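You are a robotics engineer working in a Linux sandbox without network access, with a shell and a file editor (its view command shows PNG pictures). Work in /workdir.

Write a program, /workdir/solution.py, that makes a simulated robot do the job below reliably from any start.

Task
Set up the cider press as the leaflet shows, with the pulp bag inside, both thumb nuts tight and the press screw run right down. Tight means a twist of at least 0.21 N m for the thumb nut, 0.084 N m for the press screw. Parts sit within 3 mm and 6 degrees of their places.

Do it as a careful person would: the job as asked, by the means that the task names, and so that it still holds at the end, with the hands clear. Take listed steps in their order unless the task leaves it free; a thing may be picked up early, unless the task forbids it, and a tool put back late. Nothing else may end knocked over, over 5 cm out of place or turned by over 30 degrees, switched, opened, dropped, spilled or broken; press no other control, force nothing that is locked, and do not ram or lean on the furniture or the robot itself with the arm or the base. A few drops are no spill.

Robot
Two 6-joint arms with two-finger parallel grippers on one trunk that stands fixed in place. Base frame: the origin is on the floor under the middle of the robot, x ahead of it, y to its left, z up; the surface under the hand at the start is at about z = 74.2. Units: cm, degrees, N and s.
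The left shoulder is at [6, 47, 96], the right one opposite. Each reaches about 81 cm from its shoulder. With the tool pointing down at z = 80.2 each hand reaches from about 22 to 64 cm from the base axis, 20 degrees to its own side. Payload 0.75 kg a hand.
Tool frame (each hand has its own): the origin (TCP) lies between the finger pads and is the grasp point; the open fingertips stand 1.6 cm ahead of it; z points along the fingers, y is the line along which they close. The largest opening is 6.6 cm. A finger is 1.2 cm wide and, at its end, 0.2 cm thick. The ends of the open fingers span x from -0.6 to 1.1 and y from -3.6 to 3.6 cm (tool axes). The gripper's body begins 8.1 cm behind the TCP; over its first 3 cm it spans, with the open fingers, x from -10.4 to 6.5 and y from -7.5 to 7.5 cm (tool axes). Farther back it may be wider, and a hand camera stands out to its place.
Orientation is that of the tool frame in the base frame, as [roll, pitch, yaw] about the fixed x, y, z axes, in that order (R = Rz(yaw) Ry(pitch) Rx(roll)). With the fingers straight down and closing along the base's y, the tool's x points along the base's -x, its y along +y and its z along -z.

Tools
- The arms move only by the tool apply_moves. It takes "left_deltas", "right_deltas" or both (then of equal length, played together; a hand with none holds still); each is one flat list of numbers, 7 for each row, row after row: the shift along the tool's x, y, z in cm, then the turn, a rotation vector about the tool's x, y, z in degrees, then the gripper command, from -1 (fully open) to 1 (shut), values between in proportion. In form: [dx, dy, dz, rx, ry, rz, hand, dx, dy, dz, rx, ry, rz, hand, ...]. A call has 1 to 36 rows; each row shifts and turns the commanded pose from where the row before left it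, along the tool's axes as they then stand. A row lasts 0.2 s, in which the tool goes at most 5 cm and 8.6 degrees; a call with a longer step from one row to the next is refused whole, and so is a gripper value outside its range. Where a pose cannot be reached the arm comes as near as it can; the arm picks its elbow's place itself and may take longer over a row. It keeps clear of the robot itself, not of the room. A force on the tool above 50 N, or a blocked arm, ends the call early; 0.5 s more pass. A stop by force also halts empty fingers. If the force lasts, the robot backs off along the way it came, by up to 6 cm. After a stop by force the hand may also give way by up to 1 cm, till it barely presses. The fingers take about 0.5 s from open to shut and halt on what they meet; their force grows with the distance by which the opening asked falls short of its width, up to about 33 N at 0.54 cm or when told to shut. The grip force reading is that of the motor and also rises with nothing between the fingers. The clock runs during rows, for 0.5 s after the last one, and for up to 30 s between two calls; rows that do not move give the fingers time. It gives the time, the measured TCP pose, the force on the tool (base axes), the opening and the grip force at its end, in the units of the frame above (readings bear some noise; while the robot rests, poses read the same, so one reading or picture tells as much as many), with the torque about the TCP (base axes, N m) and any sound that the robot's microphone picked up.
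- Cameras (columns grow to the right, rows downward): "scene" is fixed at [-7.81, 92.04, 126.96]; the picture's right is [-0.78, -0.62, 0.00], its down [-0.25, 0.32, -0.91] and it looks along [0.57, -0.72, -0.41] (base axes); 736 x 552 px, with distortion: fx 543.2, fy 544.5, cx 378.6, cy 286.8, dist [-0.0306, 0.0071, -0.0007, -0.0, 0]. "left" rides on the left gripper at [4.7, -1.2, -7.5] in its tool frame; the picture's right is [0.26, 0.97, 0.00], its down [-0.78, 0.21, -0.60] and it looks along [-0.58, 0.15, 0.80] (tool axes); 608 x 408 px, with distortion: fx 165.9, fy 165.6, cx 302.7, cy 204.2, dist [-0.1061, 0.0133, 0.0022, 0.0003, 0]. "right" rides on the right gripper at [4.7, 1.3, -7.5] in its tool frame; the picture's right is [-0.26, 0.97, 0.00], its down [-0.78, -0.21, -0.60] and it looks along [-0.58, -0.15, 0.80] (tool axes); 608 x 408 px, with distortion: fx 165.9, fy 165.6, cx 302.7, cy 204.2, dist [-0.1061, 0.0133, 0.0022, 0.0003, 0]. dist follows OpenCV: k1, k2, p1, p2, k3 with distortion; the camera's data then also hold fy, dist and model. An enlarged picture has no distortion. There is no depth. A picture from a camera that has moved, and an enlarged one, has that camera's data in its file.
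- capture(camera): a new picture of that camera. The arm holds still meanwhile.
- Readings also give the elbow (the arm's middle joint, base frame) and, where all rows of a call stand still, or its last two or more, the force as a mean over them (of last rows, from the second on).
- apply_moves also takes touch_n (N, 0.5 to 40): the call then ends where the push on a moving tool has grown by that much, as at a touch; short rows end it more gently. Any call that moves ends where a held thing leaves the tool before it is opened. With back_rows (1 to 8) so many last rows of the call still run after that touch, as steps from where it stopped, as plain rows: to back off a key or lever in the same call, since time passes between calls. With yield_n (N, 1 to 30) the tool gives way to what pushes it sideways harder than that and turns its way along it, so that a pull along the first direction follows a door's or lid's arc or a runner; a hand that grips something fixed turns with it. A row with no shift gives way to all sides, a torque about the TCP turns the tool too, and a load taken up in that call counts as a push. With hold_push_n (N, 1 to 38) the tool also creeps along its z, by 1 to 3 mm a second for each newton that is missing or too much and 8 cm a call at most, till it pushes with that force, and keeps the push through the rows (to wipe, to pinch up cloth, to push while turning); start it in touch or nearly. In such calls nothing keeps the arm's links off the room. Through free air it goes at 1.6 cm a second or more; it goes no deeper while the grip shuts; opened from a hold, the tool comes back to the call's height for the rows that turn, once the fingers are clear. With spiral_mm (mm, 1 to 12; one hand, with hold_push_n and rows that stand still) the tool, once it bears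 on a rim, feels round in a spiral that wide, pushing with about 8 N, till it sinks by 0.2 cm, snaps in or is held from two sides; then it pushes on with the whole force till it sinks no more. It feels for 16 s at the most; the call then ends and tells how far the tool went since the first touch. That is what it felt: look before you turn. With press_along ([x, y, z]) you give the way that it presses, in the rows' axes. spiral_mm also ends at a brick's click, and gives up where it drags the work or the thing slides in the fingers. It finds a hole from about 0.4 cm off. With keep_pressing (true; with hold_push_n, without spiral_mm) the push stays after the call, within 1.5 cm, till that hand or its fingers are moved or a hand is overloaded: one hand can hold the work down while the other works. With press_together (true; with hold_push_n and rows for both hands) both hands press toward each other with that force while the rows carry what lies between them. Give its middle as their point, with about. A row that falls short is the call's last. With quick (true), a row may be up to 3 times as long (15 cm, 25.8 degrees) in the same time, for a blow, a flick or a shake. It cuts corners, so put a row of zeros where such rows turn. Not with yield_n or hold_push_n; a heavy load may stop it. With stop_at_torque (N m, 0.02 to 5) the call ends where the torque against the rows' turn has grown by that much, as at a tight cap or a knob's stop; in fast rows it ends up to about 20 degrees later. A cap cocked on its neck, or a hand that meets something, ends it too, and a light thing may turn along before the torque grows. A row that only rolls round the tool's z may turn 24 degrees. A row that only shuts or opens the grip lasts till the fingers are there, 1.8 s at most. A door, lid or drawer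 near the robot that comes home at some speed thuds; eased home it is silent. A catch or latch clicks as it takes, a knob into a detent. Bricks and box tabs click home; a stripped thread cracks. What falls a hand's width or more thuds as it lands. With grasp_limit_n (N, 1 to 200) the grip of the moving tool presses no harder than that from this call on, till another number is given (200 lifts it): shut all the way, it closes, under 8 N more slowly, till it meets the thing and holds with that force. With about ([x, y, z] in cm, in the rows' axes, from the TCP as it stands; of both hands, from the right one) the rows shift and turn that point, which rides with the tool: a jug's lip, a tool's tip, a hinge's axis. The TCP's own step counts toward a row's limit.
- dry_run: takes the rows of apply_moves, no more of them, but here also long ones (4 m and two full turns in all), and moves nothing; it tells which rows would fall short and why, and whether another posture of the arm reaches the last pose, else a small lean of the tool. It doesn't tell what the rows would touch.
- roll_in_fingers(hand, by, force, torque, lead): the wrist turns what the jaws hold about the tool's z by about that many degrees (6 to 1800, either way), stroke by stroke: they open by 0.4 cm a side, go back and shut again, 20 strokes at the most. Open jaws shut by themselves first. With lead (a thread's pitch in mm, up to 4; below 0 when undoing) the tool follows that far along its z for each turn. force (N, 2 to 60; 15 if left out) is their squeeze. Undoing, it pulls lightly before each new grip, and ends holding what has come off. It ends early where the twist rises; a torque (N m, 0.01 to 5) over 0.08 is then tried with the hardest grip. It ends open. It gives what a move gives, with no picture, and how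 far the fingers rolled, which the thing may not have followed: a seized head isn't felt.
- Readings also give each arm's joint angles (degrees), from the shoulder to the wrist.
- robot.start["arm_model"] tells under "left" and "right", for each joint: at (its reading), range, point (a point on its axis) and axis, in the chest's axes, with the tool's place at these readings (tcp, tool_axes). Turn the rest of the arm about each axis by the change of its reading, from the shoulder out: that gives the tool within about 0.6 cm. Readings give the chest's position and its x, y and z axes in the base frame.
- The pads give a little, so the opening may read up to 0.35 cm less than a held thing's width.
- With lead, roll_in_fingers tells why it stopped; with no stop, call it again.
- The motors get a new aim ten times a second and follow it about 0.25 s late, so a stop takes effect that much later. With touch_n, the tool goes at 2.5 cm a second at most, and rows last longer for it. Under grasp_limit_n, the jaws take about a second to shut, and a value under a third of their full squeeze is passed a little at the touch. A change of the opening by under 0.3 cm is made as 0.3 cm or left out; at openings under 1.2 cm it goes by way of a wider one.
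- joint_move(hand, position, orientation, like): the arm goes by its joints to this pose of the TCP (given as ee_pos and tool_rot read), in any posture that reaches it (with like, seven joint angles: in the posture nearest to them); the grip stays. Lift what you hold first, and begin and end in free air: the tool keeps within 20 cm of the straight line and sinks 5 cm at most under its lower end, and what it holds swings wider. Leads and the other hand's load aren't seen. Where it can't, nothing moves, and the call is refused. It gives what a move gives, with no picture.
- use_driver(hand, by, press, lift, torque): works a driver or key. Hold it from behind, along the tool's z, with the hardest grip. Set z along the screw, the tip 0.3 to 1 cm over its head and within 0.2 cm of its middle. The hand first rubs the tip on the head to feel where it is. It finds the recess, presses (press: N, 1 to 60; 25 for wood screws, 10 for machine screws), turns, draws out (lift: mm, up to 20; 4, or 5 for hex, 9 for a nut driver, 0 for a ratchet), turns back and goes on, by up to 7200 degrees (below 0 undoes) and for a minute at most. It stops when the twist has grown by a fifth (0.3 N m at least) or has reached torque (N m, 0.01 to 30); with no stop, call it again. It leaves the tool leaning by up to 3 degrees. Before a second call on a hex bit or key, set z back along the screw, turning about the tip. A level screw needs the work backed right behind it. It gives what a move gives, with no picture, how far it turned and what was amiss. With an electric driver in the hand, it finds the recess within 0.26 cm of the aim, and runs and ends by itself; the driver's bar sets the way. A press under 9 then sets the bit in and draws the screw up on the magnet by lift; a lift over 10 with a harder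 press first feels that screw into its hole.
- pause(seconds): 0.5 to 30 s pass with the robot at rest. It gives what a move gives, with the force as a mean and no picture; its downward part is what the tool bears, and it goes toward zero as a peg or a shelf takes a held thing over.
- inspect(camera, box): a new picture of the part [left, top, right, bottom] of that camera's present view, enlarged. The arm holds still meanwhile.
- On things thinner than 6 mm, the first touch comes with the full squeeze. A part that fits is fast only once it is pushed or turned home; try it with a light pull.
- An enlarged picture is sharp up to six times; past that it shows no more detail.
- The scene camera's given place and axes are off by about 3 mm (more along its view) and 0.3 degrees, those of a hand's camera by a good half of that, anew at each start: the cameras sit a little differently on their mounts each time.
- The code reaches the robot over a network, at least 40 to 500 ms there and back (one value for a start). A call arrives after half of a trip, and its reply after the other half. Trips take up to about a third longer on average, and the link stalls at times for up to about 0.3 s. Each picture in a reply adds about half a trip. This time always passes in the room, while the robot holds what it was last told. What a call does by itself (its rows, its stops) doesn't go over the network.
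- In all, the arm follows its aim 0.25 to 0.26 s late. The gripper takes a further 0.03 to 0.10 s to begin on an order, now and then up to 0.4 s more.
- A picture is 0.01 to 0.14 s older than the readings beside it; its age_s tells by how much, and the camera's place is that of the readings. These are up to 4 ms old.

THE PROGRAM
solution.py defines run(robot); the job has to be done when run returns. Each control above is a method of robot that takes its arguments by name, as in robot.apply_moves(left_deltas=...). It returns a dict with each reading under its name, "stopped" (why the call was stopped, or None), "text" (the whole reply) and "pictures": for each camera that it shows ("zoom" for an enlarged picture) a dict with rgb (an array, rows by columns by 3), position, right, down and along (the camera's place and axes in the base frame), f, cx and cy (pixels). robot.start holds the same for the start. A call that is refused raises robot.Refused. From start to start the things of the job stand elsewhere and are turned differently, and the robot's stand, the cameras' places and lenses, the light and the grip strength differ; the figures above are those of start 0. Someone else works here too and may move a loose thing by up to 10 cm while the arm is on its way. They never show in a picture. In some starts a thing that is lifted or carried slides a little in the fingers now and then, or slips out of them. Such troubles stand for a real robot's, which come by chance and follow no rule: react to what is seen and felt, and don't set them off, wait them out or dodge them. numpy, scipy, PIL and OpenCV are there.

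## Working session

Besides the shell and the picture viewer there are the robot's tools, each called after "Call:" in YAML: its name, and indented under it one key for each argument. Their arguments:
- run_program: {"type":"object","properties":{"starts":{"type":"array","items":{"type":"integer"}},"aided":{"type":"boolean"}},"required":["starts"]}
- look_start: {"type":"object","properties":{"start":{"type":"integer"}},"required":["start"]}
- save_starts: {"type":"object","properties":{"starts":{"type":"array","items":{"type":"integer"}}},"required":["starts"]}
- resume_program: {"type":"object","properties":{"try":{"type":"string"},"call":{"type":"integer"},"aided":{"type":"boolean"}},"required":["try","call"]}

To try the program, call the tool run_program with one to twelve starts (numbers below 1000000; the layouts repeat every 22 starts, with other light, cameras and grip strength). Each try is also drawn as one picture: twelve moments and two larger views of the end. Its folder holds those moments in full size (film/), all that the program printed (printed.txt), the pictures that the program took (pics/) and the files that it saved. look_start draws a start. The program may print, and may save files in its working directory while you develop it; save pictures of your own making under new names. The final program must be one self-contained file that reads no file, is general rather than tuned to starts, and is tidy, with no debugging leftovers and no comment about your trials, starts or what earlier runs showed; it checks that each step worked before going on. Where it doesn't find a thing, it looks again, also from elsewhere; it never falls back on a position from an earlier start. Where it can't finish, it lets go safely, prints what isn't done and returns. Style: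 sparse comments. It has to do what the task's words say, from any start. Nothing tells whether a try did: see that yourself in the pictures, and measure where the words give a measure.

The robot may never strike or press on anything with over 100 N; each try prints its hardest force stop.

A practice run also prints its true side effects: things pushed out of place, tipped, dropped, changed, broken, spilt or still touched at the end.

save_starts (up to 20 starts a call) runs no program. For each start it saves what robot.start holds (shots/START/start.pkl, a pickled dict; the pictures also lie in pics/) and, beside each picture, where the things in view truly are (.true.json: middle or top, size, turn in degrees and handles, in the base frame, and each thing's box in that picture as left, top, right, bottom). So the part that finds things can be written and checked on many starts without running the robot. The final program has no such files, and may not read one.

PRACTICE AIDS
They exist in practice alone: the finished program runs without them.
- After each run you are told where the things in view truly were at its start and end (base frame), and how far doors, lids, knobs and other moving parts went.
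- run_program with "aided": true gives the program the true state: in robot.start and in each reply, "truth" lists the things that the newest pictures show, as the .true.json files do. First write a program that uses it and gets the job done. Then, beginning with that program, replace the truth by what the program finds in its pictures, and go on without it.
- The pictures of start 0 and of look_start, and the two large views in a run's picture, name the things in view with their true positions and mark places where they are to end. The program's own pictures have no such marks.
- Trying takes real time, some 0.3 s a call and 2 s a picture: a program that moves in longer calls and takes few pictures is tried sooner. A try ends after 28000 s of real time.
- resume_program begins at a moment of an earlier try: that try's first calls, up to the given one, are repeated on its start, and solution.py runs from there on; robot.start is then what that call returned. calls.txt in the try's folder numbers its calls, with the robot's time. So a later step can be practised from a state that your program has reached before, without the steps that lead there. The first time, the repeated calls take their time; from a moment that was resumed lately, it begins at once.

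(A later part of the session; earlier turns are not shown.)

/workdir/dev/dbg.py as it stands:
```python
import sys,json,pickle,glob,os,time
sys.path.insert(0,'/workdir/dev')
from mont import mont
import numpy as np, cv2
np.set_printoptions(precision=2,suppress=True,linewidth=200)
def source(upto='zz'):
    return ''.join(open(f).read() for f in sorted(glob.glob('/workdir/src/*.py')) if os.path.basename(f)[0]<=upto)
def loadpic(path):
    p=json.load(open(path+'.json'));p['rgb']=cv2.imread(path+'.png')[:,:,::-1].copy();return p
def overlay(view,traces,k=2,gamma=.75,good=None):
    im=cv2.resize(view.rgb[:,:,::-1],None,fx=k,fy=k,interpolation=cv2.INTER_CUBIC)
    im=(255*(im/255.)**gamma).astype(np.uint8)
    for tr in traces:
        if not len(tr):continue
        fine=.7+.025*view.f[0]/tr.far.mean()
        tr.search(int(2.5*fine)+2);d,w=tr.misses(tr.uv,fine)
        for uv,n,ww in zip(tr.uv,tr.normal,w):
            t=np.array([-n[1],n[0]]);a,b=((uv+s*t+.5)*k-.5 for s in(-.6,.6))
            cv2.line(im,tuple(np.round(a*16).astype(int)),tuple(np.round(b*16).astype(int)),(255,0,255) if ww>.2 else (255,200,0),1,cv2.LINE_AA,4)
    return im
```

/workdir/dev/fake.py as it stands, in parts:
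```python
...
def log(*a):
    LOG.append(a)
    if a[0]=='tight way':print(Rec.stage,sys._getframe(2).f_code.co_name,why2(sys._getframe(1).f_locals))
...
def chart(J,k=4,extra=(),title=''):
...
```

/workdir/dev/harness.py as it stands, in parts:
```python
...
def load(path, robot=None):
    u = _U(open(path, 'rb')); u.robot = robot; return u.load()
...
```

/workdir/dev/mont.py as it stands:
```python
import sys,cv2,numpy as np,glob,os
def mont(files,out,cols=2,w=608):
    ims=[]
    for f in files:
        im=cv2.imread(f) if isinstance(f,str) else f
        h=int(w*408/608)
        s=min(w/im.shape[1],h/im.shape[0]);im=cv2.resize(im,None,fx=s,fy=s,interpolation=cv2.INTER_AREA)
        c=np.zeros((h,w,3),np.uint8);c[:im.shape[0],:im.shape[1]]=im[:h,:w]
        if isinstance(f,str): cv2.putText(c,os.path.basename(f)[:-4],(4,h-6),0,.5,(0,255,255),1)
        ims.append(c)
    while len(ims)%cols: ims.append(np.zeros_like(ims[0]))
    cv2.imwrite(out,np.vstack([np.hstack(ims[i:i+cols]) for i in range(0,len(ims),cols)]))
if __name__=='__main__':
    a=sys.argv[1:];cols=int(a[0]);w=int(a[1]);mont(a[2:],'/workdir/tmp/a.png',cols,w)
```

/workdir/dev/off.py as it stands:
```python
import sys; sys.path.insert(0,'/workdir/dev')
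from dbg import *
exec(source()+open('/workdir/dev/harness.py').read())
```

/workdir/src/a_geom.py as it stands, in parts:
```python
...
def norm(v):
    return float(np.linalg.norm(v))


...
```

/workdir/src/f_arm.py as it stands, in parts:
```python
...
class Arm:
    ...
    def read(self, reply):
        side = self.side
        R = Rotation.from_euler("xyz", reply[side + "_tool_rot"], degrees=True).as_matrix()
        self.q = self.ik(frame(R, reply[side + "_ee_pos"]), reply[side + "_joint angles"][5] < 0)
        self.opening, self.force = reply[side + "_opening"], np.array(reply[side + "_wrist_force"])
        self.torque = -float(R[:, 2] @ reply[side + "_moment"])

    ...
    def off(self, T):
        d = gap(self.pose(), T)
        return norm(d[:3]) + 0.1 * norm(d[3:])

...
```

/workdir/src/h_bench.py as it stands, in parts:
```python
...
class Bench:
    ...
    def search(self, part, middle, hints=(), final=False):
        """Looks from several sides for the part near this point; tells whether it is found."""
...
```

View /workdir/tmp/a.png

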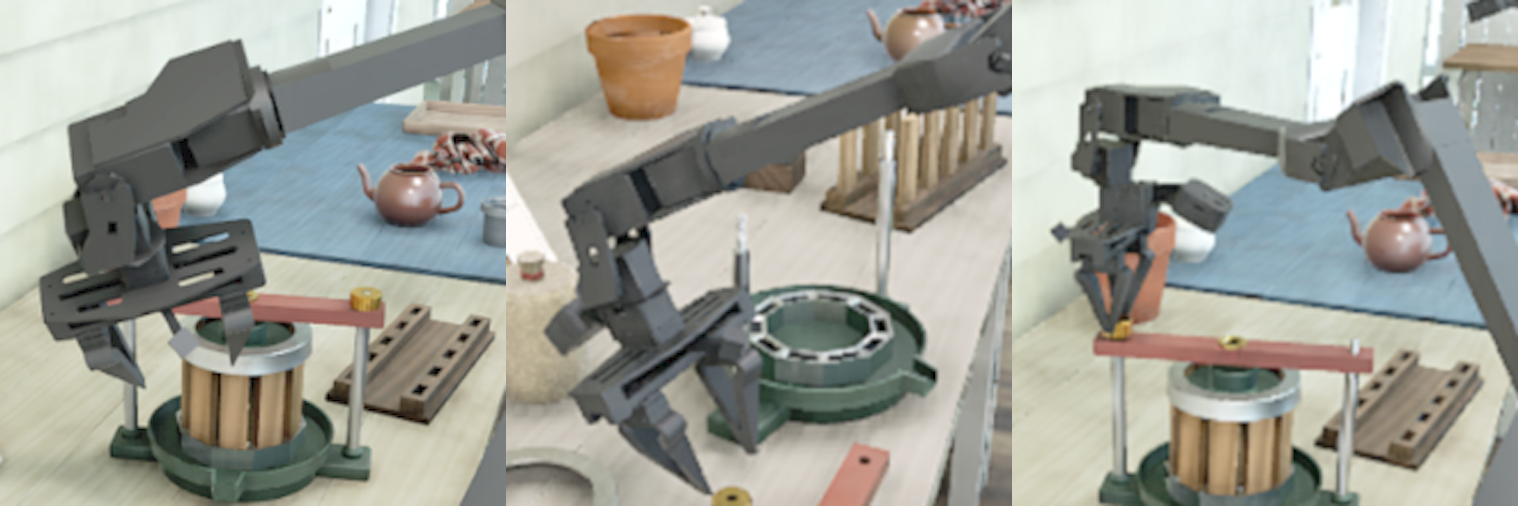

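```bash
cd /workdir && export OMP_NUM_THREADS=1 OPENBLAS_NUM_THREADS=1; cat > tmp/f2.py <<'EOF'
import glob,re,numpy as np
tot=0
for f in sorted(glob.glob('/workdir/runs/02[1-8]_*/log.txt')):
    seq=[];last=-9;stage=''
    def flush():
        global tot
        tot+=bool(seq)
        if len(seq)>2 and max(s[1] for s in seq[2:7])>0.4 and all(s[1]>0.3 for s in seq[:3]): print(f.split('/')[-2],stage,seq[0][0],' '.join('%.2f(%+.1f)'%s[1:] for s in seq[:7]))
    for l in open(f):
        if ' STAGE ' in l: stage=l.split()[3]
        if ' close_in [' in l and 'MISHAP' not in l:
            n=int(l.split()[0][1:]); m=np.array(re.search(r'\[(.*?)\]',l).group(1).split(),float)
            if n!=last+1: flush(); seq=[]
            seq.append((n,np.linalg.norm(m),m[2])); last=n
    flush()
print(tot)
EOF
python3 tmp/f2.py | cut -c1-130; cat > tmp/f3.py <<'EOF'
exec(open('/workdir/dev/fake.py').read())
fs=sorted(glob.glob('/workdir/runs/02[3568]_start*/cp_*_kit.pkl')); by={int(f.split('start')[1].split('/')[0])%22:f for f in fs}
ims=[chart(load(f),3,title=f.split('/')[-2]) for n,f in sorted(by.items())]
while len(ims)%4: ims.append(0*ims[0])
cv2.imwrite('/workdir/tmp/a.png',np.vstack([np.hstack(ims[i:i+4]) for i in range(0,len(ims),4)]))
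EOF
python3 tmp/f3.py
```

```text
021_start0 kit 180 0.54(+0.5) 0.79(-0.8) 0.48(+0.4) 0.18(+0.1)
021_start0 s0 375 0.58(-0.5) 0.60(-0.5) 0.55(-0.5) 0.55(-0.5) 0.52(-0.5) 0.52(-0.5)
021_start0 s3 538 0.71(-0.6) 0.73(-0.6) 0.67(-0.6) 0.57(-0.5) 0.57(-0.5) 0.58(-0.5)
021_start0 s4 627 0.68(-0.5) 0.72(-0.5) 0.56(-0.5) 0.55(-0.5) 0.63(-0.5) 0.51(-0.4)
021_start0 s4 638 0.99(+0.6) 0.79(+0.6) 0.97(-0.1) 0.12(+0.0)
021_start0 s4 644 0.40(-0.3) 0.41(-0.3) 0.43(-0.3) 0.46(-0.3) 0.45(-0.3) 0.45(-0.3)
021_start0 s5 752 0.54(-0.5) 0.77(-0.8) 0.72(+0.7) 0.26(-0.1) 0.53(+0.5) 0.72(-0.7)
021_start0 s6 904 0.42(-0.3) 0.42(-0.3) 0.41(-0.3) 0.40(-0.3) 0.38(-0.3) 0.32(-0.2)
021_start1 s0 298 0.64(-0.6) 0.69(-0.6) 0.65(-0.6) 0.61(-0.6) 0.63(-0.5) 0.63(-0.5)
021_start11 tow 222 0.47(-0.4) 0.48(-0.4) 0.49(-0.3) 0.45(-0.3) 0.51(-0.3) 0.51(-0.3)
021_start11 s0 281 0.47(-0.3) 0.45(-0.4) 0.43(-0.4) 0.39(-0.3) 0.50(-0.3) 0.56(-0.2)
021_start11 s4 454 1.21(-0.9) 0.84(-0.7) 0.69(-0.6) 0.60(-0.5) 0.42(-0.3) 0.18(-0.1)
021_start11 s4 499 0.90(-0.6) 0.87(-0.6) 0.77(-0.6) 0.60(-0.5) 0.54(-0.5) 0.30(-0.2)
021_start11 s5 555 0.61(-0.5) 0.66(-0.4) 0.68(-0.4) 0.68(-0.4) 0.65(-0.4) 0.54(-0.4)
021_start11 s8 719 0.35(-0.2) 0.42(-0.2) 0.41(-0.2) 0.32(-0.2) 0.32(-0.2) 0.28(-0.2)
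021_start11 s8 732 0.55(-0.4) 0.47(-0.4) 0.42(-0.4) 0.40(-0.3) 0.41(-0.3) 0.40(-0.3)
021_start3 s3 456 0.61(-0.6) 0.85(-0.6) 0.67(-0.5) 0.58(-0.5) 0.48(-0.5) 0.57(-0.4)
021_start3 s5 686 0.55(-0.4) 0.56(-0.4) 0.47(-0.3) 0.43(-0.3) 0.42(-0.3) 0.51(-0.3)
021_start3 s8 858 0.45(-0.4) 0.52(-0.4) 0.48(-0.4) 0.49(-0.4) 0.43(-0.3) 0.40(-0.3)
021_start3 s8 942 0.47(-0.4) 0.52(-0.4) 0.49(-0.4) 0.44(-0.4) 0.45(-0.4) 0.42(-0.4)
021_start4 s3 615 1.21(-1.0) 1.10(-0.9) 0.99(-0.9) 1.09(-0.9) 0.75(-0.7) 0.52(-0.4)
021_start4 hoop 1076 2.25(-2.0) 2.24(-1.9) 2.04(-1.9) 2.10(-1.9) 2.13(-1.9) 2.12(-1.9)
021_start4 hoop 1084 2.70(-2.4) 2.69(-2.4) 2.71(-2.4) 2.70(-2.4) 2.68(-2.4) 2.69(-2.4)
021_start4 hoop 1094 2.01(-1.7) 2.02(-1.7) 2.02(-1.7) 2.02(-1.7) 2.01(-1.7) 1.99(-1.7)
021_start4 hoop 1102 2.61(-2.4) 2.62(-2.4) 2.61(-2.4) 2.60(-2.4) 2.59(-2.4) 2.60(-2.4)
021_start4 hoop 1112 2.03(-1.7) 2.01(-1.7) 2.01(-1.7) 2.01(-1.7) 2.00(-1.7) 1.99(-1.7)
021_start4 hoop 1120 2.67(-2.4) 2.66(-2.4) 2.67(-2.4) 2.65(-2.4) 2.67(-2.4) 2.66(-2.4)
021_start4 hoop 1130 2.11(-1.8) 2.12(-1.8) 2.13(-1.8) 2.01(-1.7) 2.05(-1.7) 2.06(-1.8)
021_start4 hoop 1138 2.64(-2.4) 2.73(-2.5) 2.74(-2.5) 2.72(-2.4) 2.74(-2.4) 2.74(-2.4)
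021_start4 hoop 1148 2.04(-1.7) 2.04(-1.7) 1.98(-1.7) 1.91(-1.7) 2.04(-1.7) 2.06(-1.7)
021_start4 hoop 1156 2.67(-2.4) 2.71(-2.4) 2.72(-2.4) 2.72(-2.4) 2.73(-2.4) 2.67(-2.4)
021_start4 hoop 1166 1.99(-1.7) 1.97(-1.7) 1.94(-1.7) 1.91(-1.7) 1.90(-1.7) 1.90(-1.7)
021_start4 hoop 1174 2.52(-2.4) 2.55(-2.4) 2.55(-2.4) 2.55(-2.4) 2.58(-2.4) 2.57(-2.4)
021_start4 hoop 1184 1.95(-1.8) 1.96(-1.8) 1.94(-1.8) 1.95(-1.8) 1.94(-1.8) 1.94(-1.8)
021_start4 bag 1192 2.65(-2.5) 2.65(-2.5) 2.67(-2.5) 2.65(-2.5) 2.66(-2.5) 2.66(-2.5)
021_start5 s4 517 0.65(-0.6) 0.54(-0.5) 0.58(-0.5) 0.72(-0.5) 0.70(-0.5) 0.61(-0.5)
021_start5 s6 623 0.67(-0.6) 0.59(-0.5) 0.55(-0.5) 0.58(-0.5) 0.50(-0.5) 0.58(-0.5)
021_start5 bag 900 1.24(-1.1) 1.21(-1.1) 1.18(-1.1) 1.16(-1.1) 1.16(-1.1) 1.13(-1.0)
021_start5 bag 911 0.75(-0.7) 0.79(-0.7) 0.66(-0.6) 0.69(-0.6) 0.69(-0.6) 0.69(-0.6)
021_start5 bag 920 1.20(-1.1) 1.21(-1.1) 1.18(-1.1) 1.27(-1.1) 1.24(-1.1) 1.24(-1.1)
021_start9 s2 440 0.44(-0.4) 0.44(-0.4) 0.44(-0.4) 0.47(-0.4) 0.45(-0.3) 0.42(-0.3)
022_start0 s5 697 0.69(+0.7) 0.74(-0.7) 0.86(+0.8) 0.44(-0.4) 0.83(+0.8) 1.02(-1.0)
022_start1 s9 699 0.77(-0.7) 0.63(-0.5) 0.67(-0.5) 0.38(-0.4)
022_start1 s9 719 0.40(-0.3) 0.43(-0.3) 0.41(-0.3) 0.38(-0.3) 0.39(-0.3) 0.39(-0.3)
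022_start5 beam 786 0.73(+0.2) 0.51(+0.1) 0.46(+0.1) 0.49(+0.3) 0.40(+0.2) 0.39(+0.2)
022_start5 beam 803 0.54(+0.2) 0.51(+0.2) 0.48(+0.1) 0.48(+0.1) 0.38(+0.2) 0.29(+0.1)
022_start5 nut0 818 1.32(+0.2) 1.08(+0.2) 0.76(+0.3) 0.55(+0.3) 0.29(+0.1) 0.27(+0.1)
023_start0 s5 554 0.42(+0.4) 1.35(-1.3) 0.74(+0.7) 0.17(-0.1)
025_start44 s7 601 0.81(+0.7) 0.56(-0.4) 0.46(+0.3) 0.29(-0.3)
025_start46 s0 193 2.69(-0.3) 2.51(+1.1) 2.88(+1.6) 2.76(-0.9) 2.71(+1.9) 2.61(+0.7)
025_start47 kit 190 0.55(-0.5) 0.40(+0.3) 0.58(-0.6) 0.36(+0.3)
025_start49 s9 666 8.88(+4.6) 8.79(+4.2) 8.70(+4.1) 8.68(+4.2) 8.65(+4.1) 8.43(+3.3)
025_start49 hoop 749 0.85(-0.7) 0.92(-0.7) 0.80(-0.7) 0.69(-0.6) 0.68(-0.6) 0.68(-0.6)
025_start49 hoop 757 1.48(-1.3) 1.50(-1.3) 1.10(-0.9) 0.66(-0.6) 0.65(-0.6) 3.55(+2.5)
025_start51 plate 925 6.26(-2.9) 6.52(-2.6) 6.65(-2.4)
025_start54 s4 523 0.38(-0.3) 0.38(-0.3) 0.41(-0.3) 0.44(-0.3) 0.44(-0.3) 0.40(-0.3)
025_start54 s4 552 0.42(-0.4) 0.43(-0.3) 0.46(-0.4) 0.44(-0.4) 0.40(-0.3) 0.40(-0.3)
025_start55 s3 356 1.82(-1.0) 1.81(-1.1) 1.88(-1.1) 1.86(-1.1) 1.89(-1.1) 1.91(-1.2)
025_start55 s3 371 1.18(-1.1) 1.19(-1.2) 1.23(-1.2) 1.21(-1.2) 1.26(-1.2) 1.22(-1.2)
026_start66 s5 461 1.36(-1.3) 0.92(+0.9) 1.10(+1.1) 0.54(+0.5) 0.64(+0.6) 0.37(-0.2)
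026_start75 nut1 916 1.50(-1.4) 1.60(-1.5) 1.18(-1.1) 1.43(-1.4) 1.66(-1.6) 1.64(-1.6)
026_start75 nut1 932 1.58(-1.5) 1.32(-1.3) 1.32(-1.3) 1.31(-1.3) 1.31(-1.2) 1.48(-1.4)
026_start75 nut1 948 1.40(-1.3) 1.07(-1.0) 1.09(-1.1) 1.24(-1.2) 1.35(-1.3) 1.59(-1.5)
026_start75 nut1 964 1.45(-1.4) 0.67(-0.7) 1.40(-1.3) 1.35(-1.3) 1.35(-1.3) 1.13(-1.1)
026_start75 nut1 980 0.90(-0.9) 1.05(-1.0) 1.32(-1.2) 1.24(-1.2) 1.39(-1.3) 1.39(-1.3)
026_start75 screw 996 1.49(-1.4) 0.81(-0.8) 0.87(-0.8) 1.23(-1.1) 1.19(-1.1) 1.29(-1.2)
028_start15 kit 145 0.88(-0.9) 0.46(-0.3) 0.44(+0.4) 0.11(+0.0) 0.45(-0.3) 0.49(+0.4) 0.25(-0.2)
028_start36 nut1 1052 1.81(-1.8) 1.45(-1.4) 1.53(-1.5) 2.54(-2.4) 1.44(-1.4) 1.80(-1.7) 1.75(-1.7)
028_start38 nut1 874 2.03(-1.7) 1.94(-1.6) 1.92(-1.5) 1.93(-1.5) 1.91(-1.4) 1.89(-1.4) 1.85(-1.4)
028_start38 nut1 888 2.32(-1.9) 2.28(-1.8) 2.24(-1.7) 2.20(-1.7) 2.21(-1.7) 2.20(-1.6) 2.14(-1.6)
028_start38 nut1 903 2.02(-1.5) 1.96(-1.4) 1.95(-1.4) 1.94(-1.4) 1.90(-1.4) 1.92(-1.4) 1.89(-1.4)
028_start38 nut1 916 2.36(-2.0) 2.36(-2.0) 2.43(-1.9) 2.30(-1.9) 2.21(-1.9) 2.20(-1.9) 2.19(-1.9)
028_start38 nut1 924 2.73(-2.6) 2.89(-2.8) 2.95(-2.7) 2.81(-2.6) 2.78(-2.6) 2.73(-2.6) 2.71(-2.6)
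028_start38 nut1 935 2.10(-2.0) 2.09(-2.0) 2.06(-2.0) 2.06(-2.0) 2.04(-2.0) 2.02(-1.9) 1.97(-1.9)
028_start38 nut1 943 2.69(-2.6) 2.84(-2.8) 2.85(-2.8) 2.94(-2.8) 2.93(-2.8) 2.82(-2.7) 2.85(-2.7)
028_start38 nut1 1002 0.69(-0.7) 0.71(-0.7) 0.78(-0.6) 0.65(-0.6)
028_start38 nut1 1007 1.36(-1.3) 1.47(-1.3) 1.38(-1.3) 1.33(-1.3) 1.34(-1.3) 1.38(-1.3) 1.36(-1.3)
028_start38 nut1 1018 0.67(-0.6) 0.66(-0.6) 0.65(-0.6) 0.67(-0.6) 0.65(-0.6)
028_start38 nut1 1024 1.27(-1.3) 1.26(-1.2) 1.26(-1.2) 1.27(-1.3) 1.35(-1.3) 1.35(-1.2) 1.39(-1.2)
028_start39 nut1 971 0.40(+0.2) 0.59(-0.5) 0.45(+0.3) 0.57(-0.5)
6427
```

View /workdir/tmp/a.png

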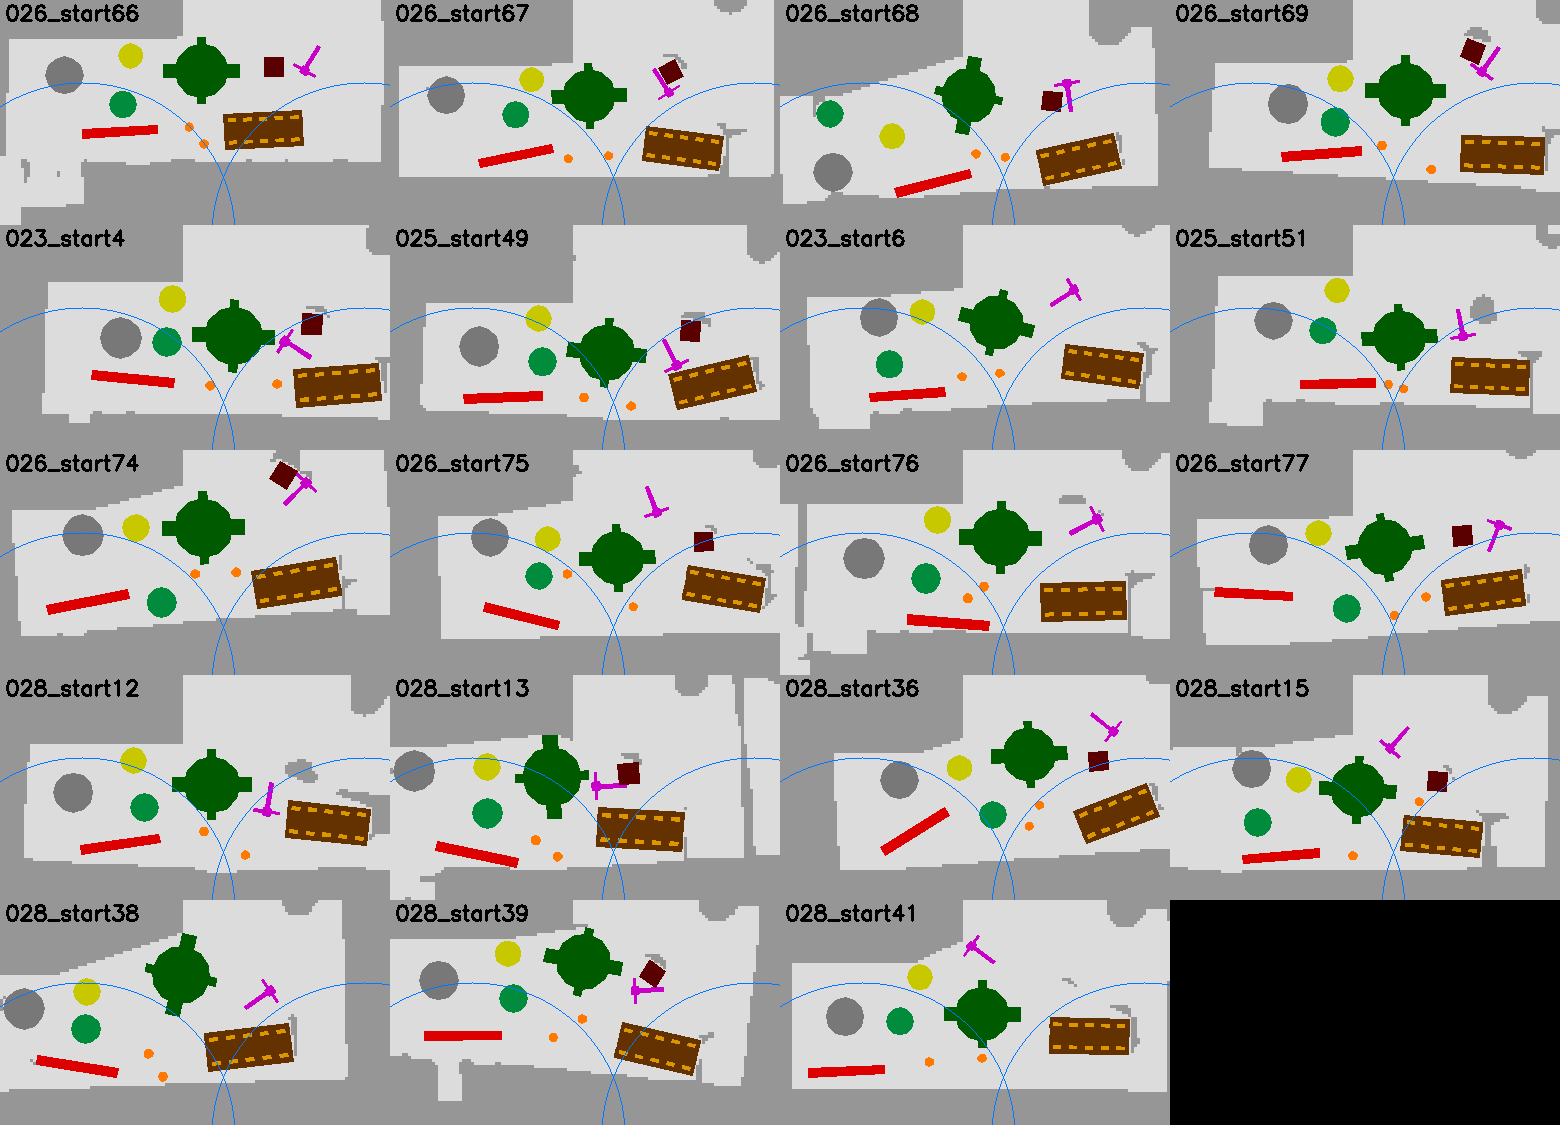

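```bash
cd /workdir && export OMP_NUM_THREADS=1 OPENBLAS_NUM_THREADS=1; grep -h 'candidate holder\|confirm holder' runs/028_start12/log.txt runs/028_start41/log.txt runs/026_start76/log.txt runs/023_start6/log.txt runs/025_start51/log.txt| sed -E 's/([0-9]\.[0-9]{2})[0-9]+/\1/g' | cut -c1-100;  grep -h 'candidate bag\|confirm bag' runs/028_start15/log.txt | sed -E 's/([0-9]\.[0-9]{2})[0-9]+/\1/g'; cat > tmp/f4.py <<'EOF'
exec(open('/workdir/dev/off.py').read())
ims=[]
for n,ks in ((12,(1,2)),(41,(1,2)),(15,(5,6))):
    J,S,_=load(sorted(glob.glob(f'/workdir/runs/028_start{n}/sv_*.pkl'))[0])
    ims+=[np.ascontiguousarray(S[k].view.rgb[:280,50:560,::-1]) for k in ks]
cv2.imwrite('/workdir/tmp/a.png',np.hstack([np.vstack(ims[i:i+2]) for i in (0,2,4)]))
EOF
python3 tmp/f4.py
```

```text
#68 t127 candidate holder 0.81
#70 t130 confirm holder [ 46.79 -21.87  73.32] 0.18 0.12
#70 t130 candidate holder 0.71
#72 t133 confirm holder [ 50.46 -23.53  73.32] 0.35 0.15
#72 t133 candidate holder 0.65
#74 t135 confirm holder [ 47.46 -18.2   73.32] 0.16 0.03
#68 t152 candidate holder 0.84
#70 t156 confirm holder [ 60.17 -21.45  73.39] 0.13 0.19
#70 t156 candidate holder 0.80
#72 t160 confirm holder [ 62.99 -22.59  74.1 ] 0.48 0.36
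#72 t160 candidate holder 0.74
#74 t163 confirm holder [ 56.5  -21.79  73.39] 0.24 0.12
#74 t163 candidate holder 0.73
#76 t166 confirm holder [ 62.83 -16.45  73.39] 0.06 0.12
#76 t166 candidate holder 0.60
#78 t170 confirm holder [ 57.83 -25.12  73.39] 0.11 0.11
#68 t140 candidate holder 0.88
#70 t144 confirm holder [ 55.4  -22.37  73.54] 0.39 0.28
#68 t124 candidate holder 0.69
#70 t127 confirm holder [ 54.57 -29.37  74.39] 0.75 0.07
#57 t115 candidate bag 0.99
#59 t119 confirm bag [67.32 62.65 74.71] 0.23 0.56
#59 t119 candidate bag 0.96
#61 t122 confirm bag [ 28.98 -28.68  74.71] 0.26 0.03
#61 t122 candidate bag 0.93
#63 t125 confirm bag [61.98 62.98 74.71] 0.01 0.02
#63 t125 candidate bag 0.92
#65 t127 confirm bag [53.98 63.32 74.71] 0.02 0.01
#65 t127 candidate bag 0.91
#67 t130 confirm bag [64.32 67.65 74.71] 0.09 0.46
#67 t130 candidate bag 0.87
#69 t132 confirm bag [67.98 67.65 74.71] 0.11 0.56
#69 t132 candidate bag 0.86
#71 t135 confirm bag [52.32 67.65 74.71] 0.25 0.01
#90 t171 candidate bag 1.01
#92 t175 confirm bag [49.67 31.67 74.87] 0.78 0.69
```

View /workdir/tmp/a.png

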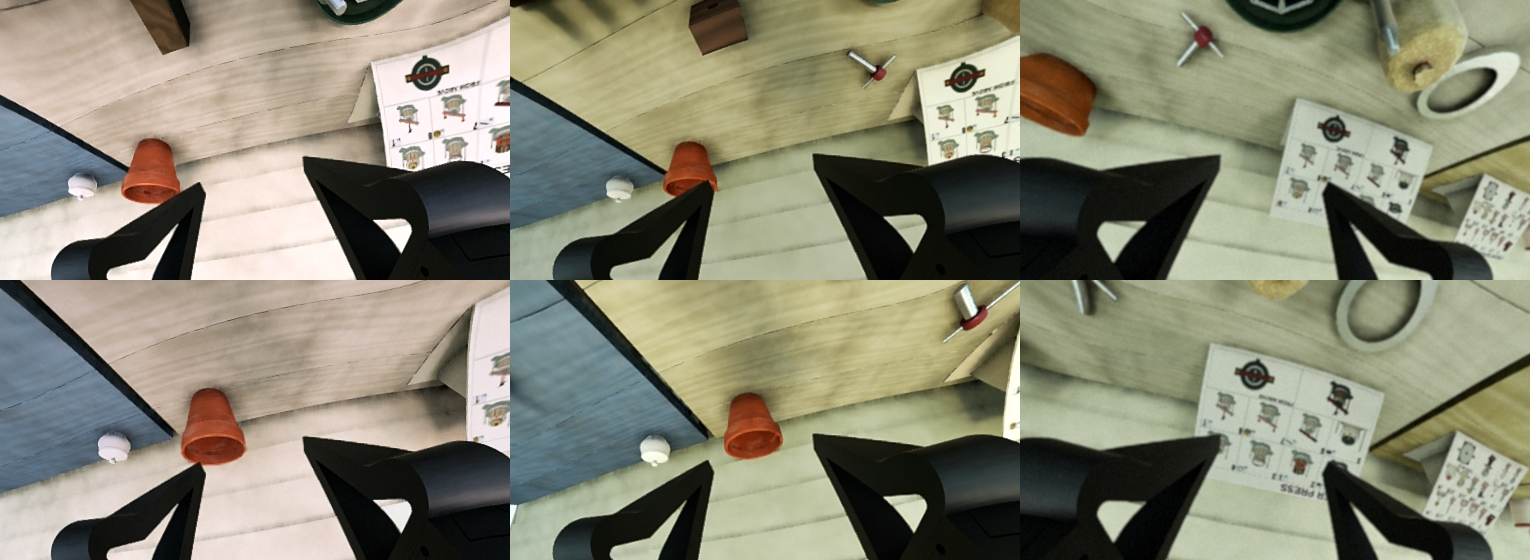

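```bash
cd /workdir && export OMP_NUM_THREADS=1 OPENBLAS_NUM_THREADS=1; F=""; for r in runs/02[68]_start*; do l=$(grep 'confirm holder' $r/log.txt | tail -1); n=$(echo $l | cut -d' ' -f1 | tr -d '#'); echo "$(basename $r) $(echo $l | sed -E 's/([0-9]\.[0-9]{2})[0-9]+/\1/g' | cut -d']' -f2)"; F="$F $(ls $r/ob/$(printf %04d $n)_*.jpg | head -1)"; done | tr '\n' ';'; for r in runs/02[68]_start*; do n=$(grep 'confirm holder' $r/log.txt | tail -1| cut -d' ' -f1 | tr -d '#'); ls $r/ob/$(printf %04d $n)_*.jpg | head -1; done > tmp/l.txt; python3 dev/mont.py 5 260 $(cat tmp/l.txt)
```

```text
026_start66  0.86 0.56;026_start67  0.78 0.23;026_start68  0.68 0.29;026_start69  0.98 0.30;026_start74  0.96 0.58;026_start75  0.68 0.44;026_start76  0.11 0.11;026_start77  0.59 0.60;028_start12  0.16 0.03;028_start13  0.98 0.42;028_start15  0.66 0.42;028_start36  0.64 0.44;028_start38  0.36 0.12;028_start39  0.82 0.49;028_start41 ;ls: cannot access 'runs/028_start41/ob/0000_*.jpg': No such file or directory
ls: cannot access 'runs/028_start41/ob/0000_*.jpg': No such file or directory
```

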